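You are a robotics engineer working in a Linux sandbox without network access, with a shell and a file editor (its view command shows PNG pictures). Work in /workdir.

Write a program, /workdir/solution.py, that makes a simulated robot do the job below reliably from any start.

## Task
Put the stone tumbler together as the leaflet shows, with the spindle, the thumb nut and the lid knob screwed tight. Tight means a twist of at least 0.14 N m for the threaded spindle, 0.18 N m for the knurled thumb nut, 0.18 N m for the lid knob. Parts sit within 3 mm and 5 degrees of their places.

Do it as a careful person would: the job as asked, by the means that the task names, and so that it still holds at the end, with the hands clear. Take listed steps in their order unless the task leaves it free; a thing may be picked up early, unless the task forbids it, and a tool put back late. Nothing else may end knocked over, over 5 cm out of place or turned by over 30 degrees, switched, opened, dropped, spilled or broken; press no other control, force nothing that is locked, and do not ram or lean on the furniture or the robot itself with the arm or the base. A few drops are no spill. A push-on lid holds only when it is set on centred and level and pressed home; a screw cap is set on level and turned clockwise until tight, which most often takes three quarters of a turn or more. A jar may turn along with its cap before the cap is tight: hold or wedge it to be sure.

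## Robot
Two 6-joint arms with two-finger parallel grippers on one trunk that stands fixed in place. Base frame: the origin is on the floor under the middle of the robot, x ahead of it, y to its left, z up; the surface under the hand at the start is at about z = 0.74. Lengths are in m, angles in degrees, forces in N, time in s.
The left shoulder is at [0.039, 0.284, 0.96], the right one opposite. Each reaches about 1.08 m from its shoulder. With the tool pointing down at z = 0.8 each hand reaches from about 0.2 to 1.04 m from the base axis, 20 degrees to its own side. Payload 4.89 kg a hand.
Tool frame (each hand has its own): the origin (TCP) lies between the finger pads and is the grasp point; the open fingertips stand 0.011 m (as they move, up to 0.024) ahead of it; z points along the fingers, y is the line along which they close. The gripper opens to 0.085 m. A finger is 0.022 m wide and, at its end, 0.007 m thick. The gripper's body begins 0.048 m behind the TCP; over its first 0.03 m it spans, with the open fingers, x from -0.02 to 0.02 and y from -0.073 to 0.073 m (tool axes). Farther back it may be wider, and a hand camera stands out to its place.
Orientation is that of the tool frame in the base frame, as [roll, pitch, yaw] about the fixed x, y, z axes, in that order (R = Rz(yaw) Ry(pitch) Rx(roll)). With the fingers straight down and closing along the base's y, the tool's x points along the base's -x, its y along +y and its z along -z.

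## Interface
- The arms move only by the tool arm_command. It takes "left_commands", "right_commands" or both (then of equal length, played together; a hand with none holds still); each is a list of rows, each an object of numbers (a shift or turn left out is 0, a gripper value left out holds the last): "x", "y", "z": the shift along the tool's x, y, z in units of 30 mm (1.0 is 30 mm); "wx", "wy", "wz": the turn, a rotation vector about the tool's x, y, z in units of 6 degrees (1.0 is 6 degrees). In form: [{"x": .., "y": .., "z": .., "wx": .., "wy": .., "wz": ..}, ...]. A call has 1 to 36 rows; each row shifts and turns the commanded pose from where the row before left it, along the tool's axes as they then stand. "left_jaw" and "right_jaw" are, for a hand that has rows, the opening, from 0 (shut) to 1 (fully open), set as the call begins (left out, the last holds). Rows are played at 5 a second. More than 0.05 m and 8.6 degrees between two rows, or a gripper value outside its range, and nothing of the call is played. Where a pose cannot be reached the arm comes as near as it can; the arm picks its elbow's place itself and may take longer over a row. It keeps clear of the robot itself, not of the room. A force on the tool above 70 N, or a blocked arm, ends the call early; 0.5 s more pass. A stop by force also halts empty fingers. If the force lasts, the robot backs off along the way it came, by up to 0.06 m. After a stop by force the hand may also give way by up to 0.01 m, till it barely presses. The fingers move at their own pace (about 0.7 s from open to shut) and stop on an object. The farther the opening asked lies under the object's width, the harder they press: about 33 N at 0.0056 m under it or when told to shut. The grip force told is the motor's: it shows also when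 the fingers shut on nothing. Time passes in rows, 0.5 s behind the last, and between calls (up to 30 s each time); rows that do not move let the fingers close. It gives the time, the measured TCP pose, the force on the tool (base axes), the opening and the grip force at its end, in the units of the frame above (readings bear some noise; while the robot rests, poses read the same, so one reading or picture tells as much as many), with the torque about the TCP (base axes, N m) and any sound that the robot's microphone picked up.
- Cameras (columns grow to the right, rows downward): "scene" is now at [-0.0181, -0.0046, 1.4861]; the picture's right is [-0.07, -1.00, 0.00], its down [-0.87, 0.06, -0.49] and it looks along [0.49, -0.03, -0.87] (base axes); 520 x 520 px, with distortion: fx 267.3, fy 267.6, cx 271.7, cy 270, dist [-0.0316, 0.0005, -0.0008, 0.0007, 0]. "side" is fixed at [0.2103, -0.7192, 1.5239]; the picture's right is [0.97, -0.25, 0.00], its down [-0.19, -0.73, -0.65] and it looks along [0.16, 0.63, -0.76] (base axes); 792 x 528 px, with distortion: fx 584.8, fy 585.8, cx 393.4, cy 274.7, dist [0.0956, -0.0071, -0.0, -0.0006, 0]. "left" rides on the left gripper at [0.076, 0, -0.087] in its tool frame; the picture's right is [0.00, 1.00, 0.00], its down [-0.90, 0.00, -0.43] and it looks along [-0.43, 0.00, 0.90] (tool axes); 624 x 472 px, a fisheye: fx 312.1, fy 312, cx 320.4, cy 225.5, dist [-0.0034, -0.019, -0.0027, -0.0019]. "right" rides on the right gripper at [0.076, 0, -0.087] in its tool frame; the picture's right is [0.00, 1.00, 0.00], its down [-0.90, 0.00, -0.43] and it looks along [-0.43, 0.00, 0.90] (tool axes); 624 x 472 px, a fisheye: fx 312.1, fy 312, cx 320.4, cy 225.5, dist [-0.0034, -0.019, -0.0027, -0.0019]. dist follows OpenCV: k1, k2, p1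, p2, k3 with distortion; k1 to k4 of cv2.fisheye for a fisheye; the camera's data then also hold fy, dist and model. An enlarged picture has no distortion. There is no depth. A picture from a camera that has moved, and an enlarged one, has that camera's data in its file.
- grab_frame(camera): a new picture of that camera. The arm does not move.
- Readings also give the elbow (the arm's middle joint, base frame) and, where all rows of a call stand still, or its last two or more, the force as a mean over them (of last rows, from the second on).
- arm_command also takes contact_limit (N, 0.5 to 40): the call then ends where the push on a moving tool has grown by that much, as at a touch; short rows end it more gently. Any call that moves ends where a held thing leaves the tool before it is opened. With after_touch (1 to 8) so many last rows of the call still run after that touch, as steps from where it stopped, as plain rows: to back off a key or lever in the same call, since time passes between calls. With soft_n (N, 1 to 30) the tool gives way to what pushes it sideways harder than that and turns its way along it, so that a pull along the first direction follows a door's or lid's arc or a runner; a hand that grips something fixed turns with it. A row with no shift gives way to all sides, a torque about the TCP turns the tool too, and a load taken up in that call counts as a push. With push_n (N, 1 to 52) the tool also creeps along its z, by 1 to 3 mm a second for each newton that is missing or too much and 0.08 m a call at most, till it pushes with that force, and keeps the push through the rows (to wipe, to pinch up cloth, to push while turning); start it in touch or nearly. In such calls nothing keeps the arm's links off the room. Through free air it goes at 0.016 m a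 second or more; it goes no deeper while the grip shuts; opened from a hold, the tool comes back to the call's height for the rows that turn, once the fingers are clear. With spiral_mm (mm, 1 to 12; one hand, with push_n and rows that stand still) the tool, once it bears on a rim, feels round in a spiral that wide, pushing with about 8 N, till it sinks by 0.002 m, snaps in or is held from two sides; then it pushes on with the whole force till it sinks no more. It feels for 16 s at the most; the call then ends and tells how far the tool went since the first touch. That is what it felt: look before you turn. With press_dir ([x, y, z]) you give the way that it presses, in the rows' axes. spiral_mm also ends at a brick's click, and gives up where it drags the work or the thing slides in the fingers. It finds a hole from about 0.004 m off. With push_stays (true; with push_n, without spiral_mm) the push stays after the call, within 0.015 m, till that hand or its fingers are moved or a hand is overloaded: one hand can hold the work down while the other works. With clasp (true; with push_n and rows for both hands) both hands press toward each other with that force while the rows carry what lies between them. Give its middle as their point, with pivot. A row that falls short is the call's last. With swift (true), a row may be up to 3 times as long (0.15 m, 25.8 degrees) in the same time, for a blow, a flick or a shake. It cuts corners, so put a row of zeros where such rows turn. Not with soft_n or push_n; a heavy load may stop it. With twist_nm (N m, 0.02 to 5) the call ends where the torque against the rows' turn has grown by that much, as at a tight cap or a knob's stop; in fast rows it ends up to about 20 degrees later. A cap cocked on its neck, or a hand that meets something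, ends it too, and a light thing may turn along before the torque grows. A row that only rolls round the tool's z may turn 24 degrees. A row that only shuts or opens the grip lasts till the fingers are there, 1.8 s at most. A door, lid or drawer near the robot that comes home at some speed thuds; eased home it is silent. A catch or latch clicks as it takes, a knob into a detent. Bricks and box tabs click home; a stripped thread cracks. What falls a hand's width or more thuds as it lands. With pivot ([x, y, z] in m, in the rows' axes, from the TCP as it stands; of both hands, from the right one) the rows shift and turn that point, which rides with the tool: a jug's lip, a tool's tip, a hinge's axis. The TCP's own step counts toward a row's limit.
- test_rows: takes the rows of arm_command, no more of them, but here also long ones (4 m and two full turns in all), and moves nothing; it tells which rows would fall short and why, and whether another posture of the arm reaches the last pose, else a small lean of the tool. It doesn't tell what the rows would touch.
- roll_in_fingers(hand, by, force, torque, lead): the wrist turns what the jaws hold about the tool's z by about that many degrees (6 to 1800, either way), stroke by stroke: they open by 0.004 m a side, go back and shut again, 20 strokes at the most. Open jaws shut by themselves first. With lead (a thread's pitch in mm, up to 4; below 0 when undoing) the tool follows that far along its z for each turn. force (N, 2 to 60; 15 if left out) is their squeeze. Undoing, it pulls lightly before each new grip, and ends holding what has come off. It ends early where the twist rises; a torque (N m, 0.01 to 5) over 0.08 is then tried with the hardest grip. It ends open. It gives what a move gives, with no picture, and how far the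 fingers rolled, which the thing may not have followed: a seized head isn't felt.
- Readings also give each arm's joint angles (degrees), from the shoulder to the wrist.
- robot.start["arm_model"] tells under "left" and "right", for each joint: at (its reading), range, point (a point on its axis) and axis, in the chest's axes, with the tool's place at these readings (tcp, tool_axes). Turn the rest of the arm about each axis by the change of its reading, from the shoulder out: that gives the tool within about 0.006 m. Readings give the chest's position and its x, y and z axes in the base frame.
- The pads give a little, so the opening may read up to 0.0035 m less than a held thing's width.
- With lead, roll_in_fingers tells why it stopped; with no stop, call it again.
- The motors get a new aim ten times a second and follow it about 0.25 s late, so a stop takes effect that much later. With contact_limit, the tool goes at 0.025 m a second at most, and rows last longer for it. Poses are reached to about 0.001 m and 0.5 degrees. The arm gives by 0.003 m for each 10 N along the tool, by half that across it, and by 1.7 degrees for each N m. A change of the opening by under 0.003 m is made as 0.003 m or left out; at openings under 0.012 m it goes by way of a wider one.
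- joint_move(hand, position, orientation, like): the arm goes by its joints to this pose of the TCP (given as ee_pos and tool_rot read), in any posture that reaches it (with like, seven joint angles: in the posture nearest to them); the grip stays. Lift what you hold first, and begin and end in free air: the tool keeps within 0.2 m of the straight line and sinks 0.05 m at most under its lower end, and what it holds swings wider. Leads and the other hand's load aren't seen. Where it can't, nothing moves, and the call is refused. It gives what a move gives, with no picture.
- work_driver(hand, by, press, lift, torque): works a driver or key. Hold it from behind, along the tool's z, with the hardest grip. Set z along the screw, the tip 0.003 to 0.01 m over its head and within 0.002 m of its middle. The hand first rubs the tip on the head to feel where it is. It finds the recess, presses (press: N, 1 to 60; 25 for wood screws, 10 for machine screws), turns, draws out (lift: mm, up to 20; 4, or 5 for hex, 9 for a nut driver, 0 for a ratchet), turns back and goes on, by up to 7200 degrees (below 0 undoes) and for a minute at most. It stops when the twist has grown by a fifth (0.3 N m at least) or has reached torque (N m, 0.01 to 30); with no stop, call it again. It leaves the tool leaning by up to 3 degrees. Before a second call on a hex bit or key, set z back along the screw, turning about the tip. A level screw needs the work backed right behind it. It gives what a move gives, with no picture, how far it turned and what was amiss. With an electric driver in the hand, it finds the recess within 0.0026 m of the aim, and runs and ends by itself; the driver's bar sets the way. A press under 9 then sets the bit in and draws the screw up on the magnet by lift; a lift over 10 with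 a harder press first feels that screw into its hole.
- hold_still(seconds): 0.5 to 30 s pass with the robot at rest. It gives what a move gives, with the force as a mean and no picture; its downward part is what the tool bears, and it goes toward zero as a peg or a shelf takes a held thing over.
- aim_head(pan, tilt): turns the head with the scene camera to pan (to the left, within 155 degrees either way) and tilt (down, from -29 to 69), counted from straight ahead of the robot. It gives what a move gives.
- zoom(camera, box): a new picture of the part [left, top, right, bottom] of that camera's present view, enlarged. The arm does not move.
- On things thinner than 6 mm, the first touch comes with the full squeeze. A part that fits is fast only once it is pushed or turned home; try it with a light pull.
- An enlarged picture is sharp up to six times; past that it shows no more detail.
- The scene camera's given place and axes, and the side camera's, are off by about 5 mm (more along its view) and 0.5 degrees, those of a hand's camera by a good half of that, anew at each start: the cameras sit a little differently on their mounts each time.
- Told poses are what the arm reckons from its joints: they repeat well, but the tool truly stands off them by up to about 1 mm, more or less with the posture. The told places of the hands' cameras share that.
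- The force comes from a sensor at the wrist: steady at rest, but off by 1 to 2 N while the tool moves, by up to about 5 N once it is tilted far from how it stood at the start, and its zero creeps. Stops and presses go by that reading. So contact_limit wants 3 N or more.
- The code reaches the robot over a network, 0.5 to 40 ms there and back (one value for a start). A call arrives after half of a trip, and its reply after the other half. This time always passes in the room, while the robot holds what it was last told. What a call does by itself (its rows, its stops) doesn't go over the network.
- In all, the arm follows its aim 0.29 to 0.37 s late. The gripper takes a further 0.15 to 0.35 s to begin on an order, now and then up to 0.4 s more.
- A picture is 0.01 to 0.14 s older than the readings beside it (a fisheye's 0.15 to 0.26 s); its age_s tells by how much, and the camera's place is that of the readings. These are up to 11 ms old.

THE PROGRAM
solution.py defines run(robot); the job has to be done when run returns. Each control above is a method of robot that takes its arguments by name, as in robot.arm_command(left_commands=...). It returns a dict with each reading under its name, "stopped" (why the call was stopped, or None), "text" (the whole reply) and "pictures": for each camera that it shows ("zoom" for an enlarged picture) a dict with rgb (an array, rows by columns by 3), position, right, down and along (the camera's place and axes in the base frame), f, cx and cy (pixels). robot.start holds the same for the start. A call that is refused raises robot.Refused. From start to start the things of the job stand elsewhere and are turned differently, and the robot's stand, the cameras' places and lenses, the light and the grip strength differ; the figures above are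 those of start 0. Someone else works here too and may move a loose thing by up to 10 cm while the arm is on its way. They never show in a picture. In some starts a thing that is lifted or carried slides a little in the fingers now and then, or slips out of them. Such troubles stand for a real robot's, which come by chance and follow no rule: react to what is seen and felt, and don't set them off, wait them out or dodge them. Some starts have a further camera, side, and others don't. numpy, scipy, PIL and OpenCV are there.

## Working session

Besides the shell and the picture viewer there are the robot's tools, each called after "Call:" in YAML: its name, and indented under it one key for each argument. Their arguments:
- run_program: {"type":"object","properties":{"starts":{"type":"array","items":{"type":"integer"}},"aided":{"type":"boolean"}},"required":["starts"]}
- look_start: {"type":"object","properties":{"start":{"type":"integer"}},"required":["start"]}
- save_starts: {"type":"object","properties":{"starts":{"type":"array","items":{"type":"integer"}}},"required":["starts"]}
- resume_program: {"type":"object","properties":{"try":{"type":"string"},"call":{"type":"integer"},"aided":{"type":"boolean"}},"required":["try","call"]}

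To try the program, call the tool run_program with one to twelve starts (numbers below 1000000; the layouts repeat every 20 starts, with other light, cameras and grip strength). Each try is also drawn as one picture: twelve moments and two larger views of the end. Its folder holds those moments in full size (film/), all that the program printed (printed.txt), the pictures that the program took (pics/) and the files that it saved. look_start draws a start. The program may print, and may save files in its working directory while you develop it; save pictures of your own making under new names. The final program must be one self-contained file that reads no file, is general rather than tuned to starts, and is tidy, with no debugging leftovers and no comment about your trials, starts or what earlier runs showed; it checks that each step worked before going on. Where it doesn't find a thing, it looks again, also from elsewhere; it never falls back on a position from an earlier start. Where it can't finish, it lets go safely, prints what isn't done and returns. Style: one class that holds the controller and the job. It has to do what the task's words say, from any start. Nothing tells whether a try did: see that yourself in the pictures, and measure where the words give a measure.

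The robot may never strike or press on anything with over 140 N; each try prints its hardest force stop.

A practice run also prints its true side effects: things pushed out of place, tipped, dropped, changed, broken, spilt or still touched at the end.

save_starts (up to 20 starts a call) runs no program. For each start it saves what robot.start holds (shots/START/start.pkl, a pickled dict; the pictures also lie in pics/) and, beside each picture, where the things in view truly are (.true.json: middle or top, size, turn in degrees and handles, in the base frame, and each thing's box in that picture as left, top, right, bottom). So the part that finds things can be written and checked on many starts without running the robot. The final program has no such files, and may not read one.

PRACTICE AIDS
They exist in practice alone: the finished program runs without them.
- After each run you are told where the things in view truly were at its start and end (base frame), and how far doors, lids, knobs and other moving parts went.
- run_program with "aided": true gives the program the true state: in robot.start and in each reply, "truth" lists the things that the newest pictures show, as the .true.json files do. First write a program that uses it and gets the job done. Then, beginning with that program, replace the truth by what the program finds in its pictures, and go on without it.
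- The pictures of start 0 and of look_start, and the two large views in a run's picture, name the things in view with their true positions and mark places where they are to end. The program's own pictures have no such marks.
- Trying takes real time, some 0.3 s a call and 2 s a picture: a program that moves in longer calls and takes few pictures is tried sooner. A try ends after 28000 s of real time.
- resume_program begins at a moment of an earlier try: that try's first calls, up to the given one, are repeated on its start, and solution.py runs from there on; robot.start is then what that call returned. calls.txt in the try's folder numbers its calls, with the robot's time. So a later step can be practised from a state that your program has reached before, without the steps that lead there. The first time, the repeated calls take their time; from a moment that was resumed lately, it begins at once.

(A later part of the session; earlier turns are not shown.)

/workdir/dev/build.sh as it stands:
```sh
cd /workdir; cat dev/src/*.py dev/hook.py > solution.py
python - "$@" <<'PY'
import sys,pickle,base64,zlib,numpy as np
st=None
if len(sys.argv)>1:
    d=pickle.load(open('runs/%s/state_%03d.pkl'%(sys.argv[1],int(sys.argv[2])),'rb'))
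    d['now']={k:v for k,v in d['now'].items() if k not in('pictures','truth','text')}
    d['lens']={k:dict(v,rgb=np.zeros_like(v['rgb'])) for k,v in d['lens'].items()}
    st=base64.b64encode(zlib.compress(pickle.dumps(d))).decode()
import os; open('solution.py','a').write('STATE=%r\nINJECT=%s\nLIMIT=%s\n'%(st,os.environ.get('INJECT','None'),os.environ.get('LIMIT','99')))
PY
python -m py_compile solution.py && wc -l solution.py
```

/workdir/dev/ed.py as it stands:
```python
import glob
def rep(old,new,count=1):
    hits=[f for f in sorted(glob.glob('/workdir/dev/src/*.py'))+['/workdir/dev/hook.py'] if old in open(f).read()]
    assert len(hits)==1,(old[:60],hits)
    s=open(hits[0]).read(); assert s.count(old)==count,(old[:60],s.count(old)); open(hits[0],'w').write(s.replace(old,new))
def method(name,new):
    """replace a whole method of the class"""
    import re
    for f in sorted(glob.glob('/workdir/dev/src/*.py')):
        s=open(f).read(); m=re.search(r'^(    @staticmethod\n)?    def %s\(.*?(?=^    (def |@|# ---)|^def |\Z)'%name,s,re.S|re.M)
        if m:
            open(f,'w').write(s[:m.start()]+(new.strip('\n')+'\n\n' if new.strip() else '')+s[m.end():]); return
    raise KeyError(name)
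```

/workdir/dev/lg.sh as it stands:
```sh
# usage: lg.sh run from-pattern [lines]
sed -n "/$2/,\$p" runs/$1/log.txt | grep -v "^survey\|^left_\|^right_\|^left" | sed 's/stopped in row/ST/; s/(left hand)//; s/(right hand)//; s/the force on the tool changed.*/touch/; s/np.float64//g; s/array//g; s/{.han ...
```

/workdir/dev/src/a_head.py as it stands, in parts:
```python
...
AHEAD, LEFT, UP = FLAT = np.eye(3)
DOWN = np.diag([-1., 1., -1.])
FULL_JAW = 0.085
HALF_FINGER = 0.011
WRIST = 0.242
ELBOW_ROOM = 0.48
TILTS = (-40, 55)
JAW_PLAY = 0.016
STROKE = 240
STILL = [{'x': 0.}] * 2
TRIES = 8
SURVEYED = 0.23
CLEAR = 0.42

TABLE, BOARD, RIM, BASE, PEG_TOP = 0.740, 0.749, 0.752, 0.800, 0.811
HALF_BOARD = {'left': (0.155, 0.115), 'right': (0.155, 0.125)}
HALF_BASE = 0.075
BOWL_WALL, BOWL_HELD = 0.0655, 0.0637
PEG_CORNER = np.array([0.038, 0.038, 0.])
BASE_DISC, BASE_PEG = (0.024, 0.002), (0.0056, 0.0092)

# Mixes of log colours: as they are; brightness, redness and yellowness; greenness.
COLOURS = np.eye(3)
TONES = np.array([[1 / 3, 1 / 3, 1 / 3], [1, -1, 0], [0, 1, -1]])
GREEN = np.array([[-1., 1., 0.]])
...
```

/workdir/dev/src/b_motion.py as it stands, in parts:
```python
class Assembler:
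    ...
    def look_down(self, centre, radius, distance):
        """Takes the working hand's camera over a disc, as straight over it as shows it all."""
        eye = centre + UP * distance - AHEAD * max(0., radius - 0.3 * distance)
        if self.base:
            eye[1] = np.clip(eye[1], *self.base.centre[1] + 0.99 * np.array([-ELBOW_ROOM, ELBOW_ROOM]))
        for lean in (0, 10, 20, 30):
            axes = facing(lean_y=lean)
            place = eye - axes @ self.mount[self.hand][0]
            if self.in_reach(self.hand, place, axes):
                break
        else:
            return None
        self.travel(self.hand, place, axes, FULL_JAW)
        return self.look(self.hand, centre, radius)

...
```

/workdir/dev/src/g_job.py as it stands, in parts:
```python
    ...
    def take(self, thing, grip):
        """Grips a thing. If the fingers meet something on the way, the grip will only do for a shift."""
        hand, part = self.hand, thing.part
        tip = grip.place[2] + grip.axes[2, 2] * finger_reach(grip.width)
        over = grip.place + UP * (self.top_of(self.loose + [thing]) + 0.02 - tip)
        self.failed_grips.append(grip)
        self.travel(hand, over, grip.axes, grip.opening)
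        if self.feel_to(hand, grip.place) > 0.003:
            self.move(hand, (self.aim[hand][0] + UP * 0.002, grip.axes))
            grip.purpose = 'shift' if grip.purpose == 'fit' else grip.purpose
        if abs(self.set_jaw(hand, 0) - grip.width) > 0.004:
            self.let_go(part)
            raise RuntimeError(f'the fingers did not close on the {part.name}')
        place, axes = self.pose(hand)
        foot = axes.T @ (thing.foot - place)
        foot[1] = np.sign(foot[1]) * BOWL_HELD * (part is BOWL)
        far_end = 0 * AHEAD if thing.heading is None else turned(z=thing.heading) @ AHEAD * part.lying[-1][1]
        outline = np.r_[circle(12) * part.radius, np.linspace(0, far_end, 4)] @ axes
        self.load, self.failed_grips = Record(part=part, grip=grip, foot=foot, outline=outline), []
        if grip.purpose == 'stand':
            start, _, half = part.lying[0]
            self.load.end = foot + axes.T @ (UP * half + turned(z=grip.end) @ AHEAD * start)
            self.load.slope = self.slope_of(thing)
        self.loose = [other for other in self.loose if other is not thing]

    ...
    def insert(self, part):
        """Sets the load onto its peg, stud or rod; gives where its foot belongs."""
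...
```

```bash
cd /workdir; sh dev/lg.sh 032_start74 "=== install" 40 150
```

```text
=== install lid call 0 t 0
#2 t1060 r n10 [ 0.3981 -0.1873 1.1133] [-0. -0. -0.] F [1.7, 0.5, -0.8] Mz -0.01 w 0.0851 
#5 t1065 r n13 [ 0.568 -0.13 0.9293] [-0. -0. -0.] F [1.8, 0.2, 0.3] Mz 0.0 w 0.0851 
standing 0.45
crooked [ 0.5102 -0.1329 0.7724] 0.9
inspect lid (([ 0.5102, -0.1329, 0.749 ]), None) truth ([0.511, -0.132, 0.773], 14)
grip shift yaw 0 tilt 0 room 0.0130
#8 t1069 r n14 [ 0.5096 -0.1327 0.8125] [-0. 0. 0.] F [1.4, 0.4, 0.3] Mz 0.0 w 0.0465 
#9 t1071 r n13 [ 0.5095 -0.1327 0.7946] [-0. 0. 0.] F [1.7, -0.2, 1.0] Mz 0.01 w 0.0465 {'cl': 5} ST 8 : touch
#10 t1072 r n3 [ 0.5096 -0.1324 0.7965] [-0. 0. 0.] F [1.4, -0.4, 0.5] Mz 0.01 w 0.0465 
#11 t1074 r n2 [ 0.5099 -0.1322 0.7975] [-0. -0. 0.] F [1.3, 0.2, 2.5] Mz 0.01 w 0.0307 
release [ 0.3963 -0.1889 0.7975] [ 0. 0. -0.] room 0.0249
#13 t1078 r n10 [ 0.3962 -0.189 0.8225] [-0. -0. 0.] F [1.0, -0.2, -0.7] Mz -0.01 w 0.0307 
#14 t1081 r n16 [ 0.397 -0.1887 0.7855] [-0. -0. 0.] F [2.0, 0.2, -1.1] Mz 0.0 w 0.03 {'cl': 4} ST 13 : touch
#15 t1082 r n2 [ 0.3967 -0.1888 0.7855] [-0. -0. 0.] F [1.6, -0.1, -0.5] Mz 0.0 w 0.0459 
#16 t1084 r n5 [ 0.3964 -0.1887 0.8118] [-0. -0. -0.] F [1.4, 0.1, -0.9] Mz -0.01 w 0.0459 
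#18 t1087 r n15 [ 0.3977 -0.1885 1.1127] [-0. 0. 0.] F [1.3, 0.1, -0.6] Mz 0.0 w 0.0848 
#21 t1091 r n10 [ 0.4519 -0.1888 0.9297] [-0. 0. 0.] F [1.3, 0.5, 0.1] Mz 0.01 w 0.0848 
standing 0.95
inspect lid (([ 0.3995, -0.1887, 0.749 ]), None) truth ([0.4, -0.189, 0.757], 0)
grip fit yaw 0 tilt 0 room 0.0130
#24 t1095 r n13 [ 0.4 -0.1889 0.8119] [-0. -0. -0.] F [1.3, 0.2, 0.0] Mz 0.01 w 0.0459 
#25 t1098 r n13 [ 0.4 -0.189 0.7769] [-0. -0. -0.] F [1.0, 0.1, 0.0] Mz 0.0 w 0.0459 {'cl': 5} 
#26 t1100 r n2 [ 0.4 -0.189 0.777] [-0. -0. -0.] F [1.2, -0.4, 0.7] Mz 0.01 w 0.0297 
#27 t1105 r n21 [0.5195 0.074 0.9855] [ 0. 0. -0.] F [1.2, -0.2, -1.3] Mz 0.01 w 0.0297 
sight lid [0.4429 0.0729 0.892 ] 0.52
sight lid [0.4427 0.0729 0.853 ] 0.68
load lid slide 0.001 0.65
 truth: foot [ 0.0006 -0. 0.0285] tilt 0 yaw 84.0 hand [ 0.3 0.1 -0.2]
#30 t1107 r n6 [0.4427 0.0728 0.9731] [0. 0. 0.] F [1.7, -0.1, -0.4] Mz -0.01 w 0.0297 
#31 t1110 r n15 [0.443 0.0728 0.9343] [ 0. -0. 0.] F [1.3, -0.2, 0.3] Mz 0.02 w 0.0297 {'cl': 5} ST 14 : touch
short by 0.0003
#32 t1112 r n2 [0.4429 0.0728 0.9343] [ 0. -0. 0.] F [1.2, 0.1, -0.3] Mz 0.01 w 0.0455 
#33 t1113 r n5 [0.4432 0.073 0.9599] [ 0. -0. 0.] F [1.5, 0.1, -1.1] Mz -0.01 w 0.0455 
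#35 t1116 r n8 [0.5115 0.0737 1.0668] [ 0. -0. 0.] F [1.2, -0.1, -0.2] Mz -0.02 w 0.0851 
shows lid [-0.1263 -0.2343 -0.0451] 0.95 0.62
```

```bash
cd /workdir; python - <<'E'
import sys; sys.path.insert(0,'dev')
from ed import *
rep("""            eye[1] = np.clip(eye[1], *self.base.centre[1] + 0.99 * np.array([-ELBOW_ROOM, ELBOW_ROOM]))
""","""            aside = eye[1] - self.base.centre[1]
            eye -= LEFT * np.sign(aside) * max(0., abs(aside) - ELBOW_ROOM + 0.005)
""")
rep("far_end = 0 * AHEAD if","far_end = np.zeros(3) if")
rep("""FULL_JAW = 0.085
HALF_FINGER = 0.011
WRIST = 0.242
ELBOW_ROOM = 0.48
TILTS = (-40, 55)
JAW_PLAY = 0.016
STROKE = 240
STILL = [{'x': 0.}] * 2
TRIES = 8
SURVEYED = 0.23
CLEAR = 0.42

TABLE,""","""STILL = [{'x': 0.}] * 2

FULL_JAW = 0.085
HALF_FINGER = 0.011
WRIST = 0.242  # from the TCP back to the wrist
ELBOW_ROOM = 0.48  # how far a wrist may go to either side of the tumbler
TILTS = (-40, 55)  # the hand's greatest tilts close over the table
JAW_PLAY = 0.016  # how much wider than a part the fingers open
STROKE = 240  # the wrist's roll in one grip on a threaded part
SURVEYED = 0.23  # half the side of the square that one survey covers
CLEAR = 0.42  # the least clarity at which a known circle counts as seen
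TRIES = 8

# The levels of the tops of things, and the kit's sizes; circles are (radius, height).
TABLE,""")
E
LIMIT=6 sh dev/build.sh 029_start75 207
```

```text
1210 solution.py
```

Call:
resume_program:
  try: "029_start75"
  call: 207
  aided: true

```text
start 75: the program ran to its end; ended at 634 s after 112 calls; force stops 0; side effects: none; picture: runs/033_start75/film.png
truly, at the start (base frame, m): tumbler base middle [0.495, -0.038, 0.775], turned -95.0 degrees; coil spring middle [0.426, 0.31, 0.765], turned -137.0 degrees; coil spring middle [0.494, 0.17, 0.765], turned 145.0 degrees; coil spring middle [0.424, 0.124, 0.765], turned 97.0 degrees; coil spring middle [0.455, 0.17, 0.765], turned -81.0 degrees; tumbler deck middle [0.616, 0.182, 0.771], turned -170.0 degrees; tumbler bowl middle [0.456, -0.232, 0.783], turned 88.0 degrees; thick washer middle [0.416, -0.353, 0.753], turned 88.0 degrees; tumbler lid middle [0.605, -0.318, 0.757], turned 88.0 degrees; threaded spindle middle [0.472, 0.243, 0.758], turned 122.0 degrees; knurled thumb nut middle [0.48, -0.335, 0.755], turned -74.0 degrees; lid knob middle [0.633, -0.197, 0.759], turned 88.0 degrees; deck board middle [0.522, 0.204, 0.746], turned -94.0 degrees; bowl board middle [0.531, -0.275, 0.746], turned -92.0 degrees; tumbler leaflet middle [0.818, 0.0, 0.873], turned -94.0 degrees
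truly, at the end (base frame, m): tumbler base middle [0.551, -0.014, 0.775], turned -95.0 degrees; coil spring middle [0.51, -0.048, 0.816], turned -71.0 degrees; coil spring middle [0.593, 0.02, 0.816], turned 146.0 degrees; coil spring middle [0.517, 0.028, 0.816], turned 103.0 degrees; coil spring middle [0.585, -0.056, 0.816], turned -77.0 degrees; tumbler deck middle [0.551, -0.014, 0.844], turned 174.0 degrees; tumbler bowl middle [0.456, -0.232, 0.783], turned 88.0 degrees; thick washer middle [0.416, -0.353, 0.753], turned 88.0 degrees; tumbler lid middle [0.605, -0.318, 0.757], turned 88.0 degrees; threaded spindle middle [0.551, -0.014, 0.894], turned 122.0 degrees; knurled thumb nut middle [0.48, -0.335, 0.755], turned -74.0 degrees; lid knob middle [0.633, -0.197, 0.759], turned 88.0 degrees; tumbler leaflet middle [0.818, 0.0, 0.873], turned -94.0 degrees; deck board middle [0.522, 0.204, 0.746], turned -94.0 degrees; bowl board middle [0.531, -0.275, 0.746], turned -92.0 degrees
Trouble: the spindle left the fingers.
placed 6 t 634.4
```

```bash
cd /workdir; grep "TROUBLE\|^grip\|^no grip\|^release\|^inspect\|^survey\|^crook\|twists" runs/033_start75/log.txt | sed 's/np.float64//g; s/array//g; s/  */ /g' | cut -c1-150 | head -20; LIMIT=6 sh dev/build.sh 029_start82 243
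```

```text
survey [('spindle', [0.515, 0.31])]
crooked [0.5155 0.3094 0.7489] 0.74
inspect spindle (([0.5155, 0.3094, 0.749 ]), None) truth ([0.514, 0.305, 0.791], 11)
grip shift yaw 0 tilt 0 room 0.0130
release [0.5262 0.2646 0.7855] [ 0. 0. -0.] room 0.0211
survey [('spindle', [0.524, 0.264])]
inspect spindle (([0.5252, 0.2649, 0.749 ]), None) truth ([0.524, 0.265, 0.79], 0)
grip fit yaw 0 tilt 0 room 0.0130
TROUBLE the spindle left the fingers
survey []
survey [('spindle', [0.523, 0.266])]
inspect spindle (([0.5236, 0.266 , 0.749 ]), None) truth ([0.523, 0.266, 0.79], 0)
grip fit yaw 0 tilt 0 room 0.0130
left 0.0001 idle 0.02 twists 0.22
1210 solution.py
```

Call:
resume_program:
  try: "029_start82"
  call: 243
  aided: true

```text
start 82: the program ran to its end; ended at 784 s after 154 calls; force stops 0; side effects: none; picture: runs/034_start82/film.png
truly, at the start (base frame, m): tumbler base middle [0.53, -0.039, 0.775], turned 8.0 degrees; coil spring middle [0.513, 0.275, 0.765], turned -18.0 degrees; coil spring middle [0.309, 0.069, 0.756], turned 162.0 degrees; coil spring middle [0.296, 0.173, 0.749], turned 102.0 degrees; coil spring middle [0.431, 0.234, 0.765], turned -9.0 degrees; tumbler deck middle [0.552, 0.163, 0.771], turned -91.0 degrees; tumbler bowl middle [0.407, -0.247, 0.783], turned 91.0 degrees; thick washer middle [0.396, -0.351, 0.753], turned -5.0 degrees; tumbler lid middle [0.56, -0.325, 0.757], turned 91.0 degrees; threaded spindle middle [0.385, 0.288, 0.758], turned 56.0 degrees; knurled thumb nut middle [0.459, -0.365, 0.755], turned 163.0 degrees; lid knob middle [0.552, -0.198, 0.759], turned -30.0 degrees; deck board middle [0.485, 0.184, 0.746], turned -91.0 degrees; bowl board middle [0.483, -0.286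, 0.746], turned -89.0 degrees; tumbler leaflet middle [0.763, -0.038, 0.873], turned -89.0 degrees
truly, at the end (base frame, m): tumbler base middle [0.53, -0.039, 0.775], turned 8.0 degrees; coil spring middle [0.562, 0.004, 0.816], turned -19.0 degrees; coil spring middle [0.573, -0.072, 0.816], turned 144.0 degrees; coil spring middle [0.497, -0.082, 0.816], turned 68.0 degrees; coil spring middle [0.487, -0.007, 0.816], turned -22.0 degrees; tumbler deck middle [0.53, -0.039, 0.844], turned -83.0 degrees; tumbler bowl middle [0.407, -0.247, 0.783], turned 91.0 degrees; thick washer middle [0.396, -0.351, 0.753], turned -5.0 degrees; tumbler lid middle [0.56, -0.325, 0.757], turned 91.0 degrees; threaded spindle middle [0.53, -0.039, 0.894], turned 67.0 degrees; knurled thumb nut middle [0.459, -0.365, 0.755], turned 163.0 degrees; lid knob middle [0.552, -0.198, 0.759], turned -30.0 degrees; tumbler leaflet middle [0.763, -0.038, 0.873], turned -89.0 degrees; deck board middle [0.485, 0.184, 0.746], turned -91.0 degrees; bowl board middle [0.483, -0.286, 0.746], turned -89.0 degrees
Trouble: the spindle left the fingers.
placed 6 t 783.7
```

```bash
cd /workdir; grep "TROUBLE\|^grip\|^no grip\|^release\|^inspect\|^survey\|^crook\|twists" runs/034_start82/log.txt | sed 's/np.float64//g; s/array//g; s/  */ /g' | cut -c1-150 | head -20
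```

```text
survey []
survey [('spindle', [0.417, 0.459])]
inspect spindle (([0.4217, 0.4609, 0.74 ]), (76.8)) truth ([0.429, 0.492, 0.749], 99)
grip shift yaw 77 tilt -15 room 0.0130
release [0.4238 0.2431 0.7766] [90. 15. -0.] room 0.0130
survey [('spindle', [0.421, 0.244])]
inspect spindle (([0.4242, 0.2454, 0.749 ]), (91.2)) truth ([0.424, 0.277, 0.758], 99)
grip stand yaw 271 tilt -40 room 0.0130
release [0.4238 0.229 0.7741] [-90. 55. 0.] room 0.0200
TROUBLE the spindle left the fingers
survey []
survey [('spindle', [0.451, 0.309])]
inspect spindle (([0.4472, 0.3019, 0.74 ]), (67.2)) truth ([0.46, 0.331, 0.755], 107)
no grip
survey [('spindle', [0.445, 0.302])]
inspect spindle (([0.4507, 0.3059, 0.74 ]), (69.6)) truth ([0.46, 0.331, 0.755], 107)
grip shift yaw 70 tilt 28 room 0.0010
release [0.4538 0.2588 0.7821] [ 90. -28. 0.] room 0.0130
survey [('spindle', [0.46, 0.241])]
inspect spindle (([0.4627, 0.2424, 0.749 ]), (93.6)) truth ([0.461, 0.274, 0.758], 98)
```

```bash
cd /workdir && sh dev/final.sh && wc -l solution.py && python -m pyflakes solution.py 2>/dev/null; ls; cat dev/final.sh
```

```text
1116 solution.py
__pycache__
dev
my
pics
runs
shots
solution.py
start0
cd /workdir; cat dev/src/*.py | grep -v "self\.robot\.say\|self\.robot\.held" > solution.py
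printf '\n\ndef run(robot):\n    Assembler(robot).run()\n' >> solution.py
python -m py_compile solution.py && wc -l solution.py; awk 'length>120{print FILENAME": "FNR" too long"}' solution.py
python -m pyflakes solution.py 2>/dev/null
```

```bash
cd /workdir && sed -n 1,420p solution.py
```

```text
"""Puts the stone tumbler together: springs, deck, spindle, bowl, washer, nut, lid and knob.

Lengths are in metres and angles in degrees. A pose is a pair of place and axes. A thing is a
part at a place: its foot, its heading if it lies on its side, and whether it stands crooked.
"""
from itertools import product
from types import SimpleNamespace as Record

import cv2
import numpy as np
from scipy.optimize import least_squares
from scipy.spatial.transform import Rotation

HANDS = ('left', 'right')
SIDE = {'left': 1, 'right': -1}
OTHER = {'left': 'right', 'right': 'left'}
AHEAD, LEFT, UP = FLAT = np.eye(3)
DOWN = np.diag([-1., 1., -1.])
STILL = [{'x': 0.}] * 2

FULL_JAW = 0.085
HALF_FINGER = 0.011
WRIST = 0.242  # from the TCP back to the wrist
ELBOW_ROOM = 0.48  # how far a wrist may go to either side of the tumbler
TILTS = (-40, 55)  # the hand's greatest tilts close over the table
JAW_PLAY = 0.016  # how much wider than a part the fingers open
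STROKE = 240  # the wrist's roll in one grip on a threaded part
SURVEYED = 0.23  # half the side of the square that one survey covers
CLEAR = 0.42  # the least clarity at which a known circle counts as seen
TRIES = 8

# The levels of the tops of things, and the kit's sizes; circles are (radius, height).
TABLE, BOARD, RIM, BASE, PEG_TOP = 0.740, 0.749, 0.752, 0.800, 0.811
HALF_BOARD = {'left': (0.155, 0.115), 'right': (0.155, 0.125)}
HALF_BASE = 0.075
BOWL_WALL, BOWL_HELD = 0.0655, 0.0637
PEG_CORNER = np.array([0.038, 0.038, 0.])
BASE_DISC, BASE_PEG = (0.024, 0.002), (0.0056, 0.0092)

# Mixes of log colours: as they are; brightness, redness and yellowness; greenness.
COLOURS = np.eye(3)
TONES = np.array([[1 / 3, 1 / 3, 1 / 3], [1, -1, 0], [0, 1, -1]])
GREEN = np.array([[-1., 1., 0.]])


def kind(name, side, rings, width, tip, seat, slack=0.004, tint=(0.02, 0.02), lying=(), ends=(0,),
         pitch=0., thread=0., tight=0.):
    """A part.

    side: the hand on whose board it comes; rings: its circles as (radius, height over its foot),
    the widest first; width, tip: its width where it is gripped, and the fingertips' height there;
    seat: its foot's height when in place; slack: how far over that it may be let go;
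    tint: its redness and yellowness; lying: its outline on its side, as (from, to, half width);
    ends: the ways from its heading in which it may be stood up;
    pitch, thread: its thread's pitch and travel; tight: the twist in N m that it needs.
    """
    return Record(name=name, side=side, rings=rings, width=width, tip=tip, seat=seat, slack=slack, tint=tint,
                  lying=lying, ends=ends, pitch=pitch, thread=thread, tight=tight, radius=rings[0][0],
                  height=max(height for _, height in rings), crown=max(ring for ring in rings if ring[0] < 0.02))


SPRING = kind('spring', 'left', [(0.0087, 0.032), (0.006, 0.032)], 0.0185, 0.014, 0.800, slack=0.0077,
              lying=[(-0.016, 0.016, 0.0095)], ends=(0, 180))
DECK = kind('deck', 'left', [(0.066, 0.0145), (0.015, 0.029), (0.003, 0.042)], 0.030, 0.0185, 0.822)
SPINDLE = kind('spindle', 'left', [(0.0132, 0.0167), (0.0021, 0.0818)], 0.0265, 0.0115, 0.853, slack=0.0097,
               lying=[(-0.009, 0.009, 0.0135), (0.009, 0.073, 0.0037)], pitch=0.00125, thread=0.0075, tight=0.14)
BOWL = kind('bowl', 'right', [(0.0682, 0.0685), (0.0645, 0.0685), (0.0195, 0.0455)], 0.005, 0.049, 0.837,
            tint=(0.57, 0.85))
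WASHER = kind('washer', 'right', [(0.015, 0.009), (0.0045, 0.009)], 0.030, 0.002, 0.8828,
              lying=[(-0.0045, 0.0045, 0.015)], ends=(0, 180))
NUT = kind('thumb nut', 'right', [(0.0137, 0.012)], 0.027, 0.003, 0.892, slack=0.02, tint=(0.23, 0.83),
           lying=[(-0.006, 0.006, 0.0137)], ends=(0, 180), pitch=0.00125, thread=0.007, tight=0.18)
LID = kind('lid', 'right', [(0.069, 0.003), (0.015, 0.016)], 0.030, 0.005, 0.906)
KNOB = kind('lid knob', 'right', [(0.0155, 0.0178)], 0.031, 0.005, 0.922, slack=0.01, tint=(0.87, 0.05),
            lying=[(-0.01, 0.01, 0.0155)], pitch=0.001, thread=0.003, tight=0.18)
# A knob with its hole up takes two quarter turns; for the first it counts as a lying thing.
UPTURNED_KNOB = kind(KNOB.name, KNOB.side, KNOB.rings, KNOB.width, KNOB.tip, KNOB.seat,
                     lying=[(-0.0155, 0.0155, 0.0105)], ends=range(0, 360, 30))
STEPS = [SPRING] * 4 + [DECK, SPINDLE, BOWL, WASHER, NUT, LID, KNOB]
PLAINEST_FIRST = [BOWL, DECK, LID, SPINDLE, KNOB, NUT, WASHER, SPRING]


def unit(vector):
    return vector / np.linalg.norm(vector)


def at_height(point, z):
    return np.array([point[0], point[1], z])


def apart(first, second):
    """The level distance between points."""
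    return np.linalg.norm((first - second)[..., :2], axis=-1)


def wrapped(angle, period=360):
    return (angle + period / 2) % period - period / 2


def turned(x=0., y=0., z=0.):
    """The rotation matrix of a rotation vector."""
    return Rotation.from_rotvec([x, y, z], degrees=True).as_matrix()


def facing(yaw=0., lean_x=0., lean_y=0.):
    """Tool axes: fingers down, turned about the vertical, then leant."""
    return turned(lean_x, lean_y) @ turned(z=yaw) @ DOWN


def tilted(yaw, tilt):
    """Tool axes tilted about the line along which the fingers close; above 0 the camera goes up."""
    return facing(yaw) @ turned(y=tilt)


def angles_of(axes):
    """The inverse of facing."""
    hinge = np.cross(-UP, axes[:, 2])
    size = np.linalg.norm(hinge)
    lean = hinge / max(size, 1e-9) * np.degrees(np.arctan2(size, -axes[2, 2]))
    rest = turned(*lean).T @ axes @ DOWN
    return np.array([np.degrees(np.arctan2(rest[1, 0], rest[0, 0])), lean[0], lean[1]])


def circle(count):
    angle = np.arange(count) * 2 * np.pi / count
    return np.c_[np.cos(angle), np.sin(angle), np.zeros(count)]


def grid(half, cell):
    steps = np.arange(-round(half / cell), round(half / cell) + 1) * cell
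    return np.meshgrid(steps, steps)


def spread_over(image, kernel):
    return cv2.filter2D(np.float32(image), -1, np.float32(kernel), borderType=cv2.BORDER_CONSTANT)


def pegs_of(centre, yaw):
    """The four corners at which the springs stand."""
    return [centre + turned(z=yaw + 90 * quarter) @ PEG_CORNER for quarter in range(4)]


def seen_at(view, points, z):
    """Where a view's rays through points meet the level z."""
    rays = points - view.place
    return view.place + rays * (z - view.place[2]) / rays[..., 2:]


def thing_at(part, foot, heading=None, crooked=False):
    return Record(part=part, foot=foot, heading=heading, crooked=crooked)


def block(centre, top, half=(0., 0.), yaw=0., radius=0.):
    """An upright box with rounded corners; with no sides it is a cylinder."""
    return Record(centre=centre, top=top, half=np.array(half), axes=turned(z=yaw), yaw=yaw, radius=radius)


def outside(box, points):
    """The level distance of points from a block, below 0 inside it."""
    over = np.abs((points - box.centre) @ box.axes[:, :2]) - box.half
    return np.linalg.norm(np.maximum(over, 0), axis=-1) + np.minimum(over.max(-1), 0) - box.radius


def finger_reach(opening):
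    """How far the fingertips stand ahead of the TCP."""
    return np.interp(opening, [0.018, 0.027, 0.04, 0.06, FULL_JAW], [0.0241, 0.0236, 0.0223, 0.0187, 0.011])


class Assembler:
    """The controller of both arms and the job that they do. A step that fails raises RuntimeError."""

    def __init__(self, robot):
        self.robot = robot
        self.now = dict(robot.start)
        self.aim = {hand: self.pose(hand) for hand in HANDS}
        self.lens = robot.start['pictures']
        self.mount, self.shoulder = {}, {}
        for hand in HANDS:
            (place, axes), (eye, eye_axes) = self.pose(hand), self.told_pose(self.lens[hand])
            self.mount[hand] = axes.T @ (eye - place), axes.T @ eye_axes
            self.shoulder[hand] = np.add(self.now['arm_model'][hand]['point'][0], self.now['chest position'])
        self.mount_error = {hand: np.zeros(6) for hand in HANDS}
        self.arm_error = {hand: np.zeros(3) for hand in HANDS}
        self.hand = None
        self.base = None
        self.boards = {}
        self.loose = []
        self.placed = []
        self.load = None
        self.failed_grips = []
        self.knob_heading = 0.

    # ---------------------------------------------------------------- moving

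    def pose(self, hand):
        turn = Rotation.from_euler('xyz', self.now[hand + '_tool_rot'], degrees=True)
        return np.array(self.now[hand + '_ee_pos']), turn.as_matrix()

    def rows(self, hand, way, step, swing):
        """Rows that lead a hand through the poses of way, easing in and out of each."""
        place, axes = self.aim[hand]
        rows = []
        for goal, goal_axes in way:
            start, first, last = place, angles_of(axes), angles_of(goal_axes)
            length = max(np.linalg.norm(goal - start) / step, np.linalg.norm(last - first) / swing)
            count = max(1, int(np.ceil(1.5 * length)))
            for share in np.arange(1, count + 1) / count:
                share = share * share * (3 - 2 * share)
                next_place = start + share * (goal - start)
                next_axes = facing(*(first + share * (last - first)))
                shift = axes.T @ (next_place - place) / 0.03
                turn = Rotation.from_matrix(axes.T @ next_axes).as_rotvec(degrees=True) / 6
                rows.append(dict(zip(('x', 'y', 'z', 'wx', 'wy', 'wz'), map(float, (*shift, *turn)))))
                place, axes = next_place, next_axes
        return rows

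    def play(self, hand, rows, jaw=None, **options):
        """Plays rows on one hand; gives why they were stopped, or None."""
        if jaw is not None:
            options[hand + '_jaw'] = float(np.clip(jaw / FULL_JAW, 0, 1))
        for first in range(0, len(rows), 36):
            self.now.update(self.robot.arm_command(**{hand + '_commands': rows[first:first + 36]}, **options))
            if self.now['stopped']:
                break
        lost = self.load and self.now[self.hand + '_grip_width'] < 0.5 * self.load.part.width
        if lost or self.now['stopped'] or 'push_n' in options:
            self.aim[hand] = self.pose(hand)
        if lost:
            name, self.load = self.load.part.name, None
            raise RuntimeError(f'the {name} left the fingers')
        return self.now['stopped']

    def move(self, hand, *way, jaw=None, step=0.04, swing=7., **options):
        """Goes through poses and comes to rest; gives why it did not get there, or None."""
        goal, goal_axes = way[-1]
        for poses in (way, way[-1:]):
            stopped = self.play(hand, self.rows(hand, poses, step, swing) + STILL, jaw, **options)
            if stopped:
                return stopped
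            place, axes = self.aim[hand] = self.pose(hand)
            if np.linalg.norm(place - goal) < 0.003 and np.abs(axes - goal_axes).max() < 0.04:
                self.aim[hand] = (goal + place) / 2, facing(*(angles_of(goal_axes) + angles_of(axes)) / 2)
                return None
        return 'it fell short'

    def feel_to(self, hand, place, force=5):
        """Goes slowly to a place or to the first touch; gives how far short of it the hand is."""
        self.move(hand, (place, self.aim[hand][1]), step=0.005, contact_limit=force)
        return np.linalg.norm(self.pose(hand)[0] - place)

    def way_to(self, hand, goal, goal_axes):
        """The poses that lead to a goal over the top of everything, or with a load just over what is in the way."""
        place, axes = self.aim[hand]
        if self.load and hand == self.hand:
            level = self.carry_level(goal, goal_axes)
        else:
            level = max(self.tumbler_top(), self.top_of(self.loose)) + 0.043
        way = [(at_height(place, level), axes)] if place[2] < level - 0.002 else []
        way += [(at_height(goal, level), goal_axes)] if goal[2] < level - 0.002 else []
        return way + [(goal, goal_axes)]

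    def travel(self, hand, goal, goal_axes, jaw=None):
        stopped = self.move(hand, *self.way_to(hand, goal, goal_axes), jaw=jaw)
        if stopped:
            raise RuntimeError(f'the {hand} hand did not get through: {stopped}')

    def has_elbow_room(self, hand, place, axes):
        """Whether the arm keeps off its own shoulder, the table top and the table's ends at this pose."""
        wrist = place - axes[:, 2] * WRIST
        outward = (wrist - self.shoulder[hand])[:2]
        return (np.linalg.norm(outward) > 0.285 and axes[:2, 2] @ unit(outward) < 0.6
                and abs(angles_of(axes)[0]) < 170
                and (self.base is None or abs(wrist[1] - self.base.centre[1]) < ELBOW_ROOM))

    def in_reach(self, hand, place, axes):
        if not self.has_elbow_room(hand, place, axes):
            return False
        rows = self.rows(hand, self.way_to(hand, place, axes), 0.3, 45)
        return not any('fall short' in key for key in self.robot.test_rows(**{hand + '_commands': rows}))

    def set_jaw(self, hand, opening):
        self.play(hand, STILL, opening)
        return self.now[hand + '_grip_width']

    def park(self, hand):
        middle = self.base.centre[1] if self.base else 0.
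        self.travel(hand, np.array([0.48, middle + SIDE[hand] * 0.38, 1.1]), DOWN, FULL_JAW)

    def work_with(self, hand):
        """Makes this the working hand and gets the other one out of its way."""
        if hand != self.hand:
            self.park(OTHER[hand])
            self.hand = hand

    # --------------------------------------------------------------- looking

    @staticmethod
    def told_pose(picture):
        return np.array(picture['position']), np.column_stack([picture[key] for key in ('right', 'down', 'along')])

    def look(self, hand, centre, radius, axes=FLAT):
        """An enlarged picture of a disc in space, by a hand's camera."""
        lens, (place, tool), (eye, eye_axes) = self.lens[hand], self.pose(hand), self.mount[hand]
        rays = (centre + radius * circle(16) @ axes.T - place - tool @ eye) @ tool @ eye_axes
        across = np.hypot(rays[:, 0], rays[:, 1])
        pixels = rays[:, :2] * (lens['f'] * np.arctan2(across, rays[:, 2]) / across)[:, None]
        pixels += [lens['cx'], lens['cy']]
        size = np.array(lens['rgb'].shape[1::-1])
        low = np.clip(pixels.min(0), 0, size - 40)
        high = np.clip(pixels.max(0), low + 40, size)
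        told = self.robot.zoom(camera=hand, box=[int(edge) for edge in (*low, *high)])['pictures']['zoom']
        view = Record(rgb=told['rgb'].astype(np.float32), told=self.told_pose(told),
                      matrix=np.array([[told['f'], 0, told['cx']], [0, told['f'], told['cy']], [0, 0, 1]]))
        return self.corrected(view, self.mount_error[hand])

    def look_down(self, centre, radius, distance):
        """Takes the working hand's camera over a disc, as straight over it as shows it all."""
        eye = centre + UP * distance - AHEAD * max(0., radius - 0.3 * distance)
        if self.base:
            aside = eye[1] - self.base.centre[1]
            eye -= LEFT * np.sign(aside) * max(0., abs(aside) - ELBOW_ROOM + 0.005)
        for lean in (0, 10, 20, 30):
            axes = facing(lean_y=lean)
            place = eye - axes @ self.mount[self.hand][0]
            if self.in_reach(self.hand, place, axes):
                break
        else:
            return None
        self.travel(self.hand, place, axes, FULL_JAW)
        return self.look(self.hand, centre, radius)

    @staticmethod
    def corrected(view, error):
        """The view with its camera's pose put right by an error in mm and degrees."""
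        place, axes = view.told
        view.place, view.axes = place + axes @ error[:3] / 1000, axes @ turned(*error[3:])
        return view

    @staticmethod
    def sample(view, points, mix=COLOURS):
        """Log colours at points in space, mixed into channels, and which points are in the picture."""
        pixels = (points - view.place) @ view.axes @ view.matrix.T
        pixels = (pixels[..., :2] / np.maximum(pixels[..., 2:], 1e-6)).astype(np.float32)
        rgb = cv2.remap(view.rgb, pixels[..., 0], pixels[..., 1], cv2.INTER_LINEAR,
                        borderMode=cv2.BORDER_REPLICATE)
        inside = np.all((pixels > 1) & (pixels < np.array(view.rgb.shape[1::-1]) - 2), axis=-1)
        return np.log(rgb + 20) @ np.float32(mix).T, inside

    def sheet(self, view, centre, half, cell, axes=FLAT, mix=COLOURS):
        """The view redrawn on a plane, with columns along the plane's x and rows along its y."""
        x, y = grid(half, cell)
        points = centre + x[..., None] * axes[:, 0] + y[..., None] * axes[:, 1]
        image, inside = self.sample(view, points, mix)
        return Record(image=image, inside=inside, points=points, cell=cell, off=np.hypot(x, y))

    @staticmethod
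    def ring_map(sheet, radius):
        """How much of a circle of this radius is drawn round each cell, from -1 to 1."""
        gy, gx = np.gradient(cv2.GaussianBlur(sheet.image, (0, 0), 1.0).reshape(sheet.image.shape), axis=(0, 1))
        weight = sheet.inside / ((gx * gx + gy * gy).sum(-1) + 0.02 ** 2)
        x, y = grid(radius + 4 * sheet.cell, sheet.cell)
        band = np.exp(-0.5 * ((np.hypot(x, y) - radius) / sheet.cell) ** 2)
        band, twice = band / band.sum(), 2 * np.arctan2(y, x)
        return (spread_over((gx * gx - gy * gy).sum(-1) * weight, band * np.cos(twice))
                + spread_over((2 * gx * gy).sum(-1) * weight, band * np.sin(twice)))

    def trace(self, view, centre, radius, reach, mix=COLOURS):
        """Rays, in the camera's axes, through the strongest edge within reach of a level circle."""
        spokes = circle(90)
        offsets = np.linspace(-1.5 * reach, 1.5 * reach, 61)
        strip, inside = self.sample(view, centre + spokes[:, None] * (radius + offsets)[:, None], mix)
        pixel = np.linalg.norm(centre - view.place) / view.matrix[0, 0]
        blur = max(1.0, 1.2 * pixel / (offsets[1] - offsets[0]))
        strip = cv2.GaussianBlur(strip, (0, 0), blur, sigmaY=0.6).reshape(strip.shape)
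        slope = np.linalg.norm(np.gradient(strip, axis=1), axis=-1) * blur
        best = np.argmax(slope * np.exp(-0.5 * (offsets / reach) ** 2), axis=1)
        clear = inside.all(axis=1) & (slope[np.arange(90), best] > 0.012)
        points = centre + spokes * (radius + offsets[best])[:, None]
        return (points[clear] - view.place) @ view.axes

    @staticmethod
    def gaps(view, rays, centre, radius):
        """By how many mm each ray passes outside a level circle."""
        hits = seen_at(view, view.place + rays @ view.axes.T, centre[2])
        return (apart(hits, centre) - radius) * 1000

    def best_rings(self, view, rings, foot, search, mix=COLOURS, rises=(0.,)):
        """Seeks an upright round thing by its circles, given as (radius, height over its foot).

        It is sought within search of foot, at each of the rises over it.
        Gives its foot to the nearest cell and how clearly the circles show there, up to 1.
        """
        widest = rings[0][0]
        cell = np.clip(0.0003, widest / 90, widest / 20)
        x, y = grid(search, cell)
        best = foot, 0.
        for rise in rises:
            score = np.hypot(x, y) <= search
            for radius, height in rings:
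                sheet = self.sheet(view, foot + UP * (rise + height), search + radius + 6 * cell, cell, mix=mix)
                edge = (len(sheet.off) - len(x)) // 2
                score = score * self.ring_map(sheet, radius)[edge:-edge, edge:-edge].clip(0.01) ** (1 / len(rings))
            peak = np.argmax(score)
            if score.flat[peak] > best[1]:
                best = foot + [x.flat[peak], y.flat[peak], rise], score.flat[peak]
        return best

    def fit_rings(self, view, rings, foot, search, mix=COLOURS, rises=(0.,)):
        """As best_rings, with the foot then fitted closely to the circles' edges."""
        start, clarity = self.best_rings(view, rings, foot, search, mix, rises)
        shift, scale = np.zeros(3), 0.001 * np.array([1, 1, len(rises) > 1])

        def misses(shift, traces):
            return np.concatenate([self.gaps(view, rays, start + shift * scale + UP * height, radius)
                                   for rays, (radius, height) in zip(traces, rings)] + [0.02 * shift])

        for reach in (0.0012, 0.0007):
            traces = [self.trace(view, start + shift * scale + UP * height, radius, min(reach, radius / 6), mix)
                      for radius, height in rings]
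            shift = least_squares(misses, shift, loss='cauchy', f_scale=0.25, args=(traces,)).x
```

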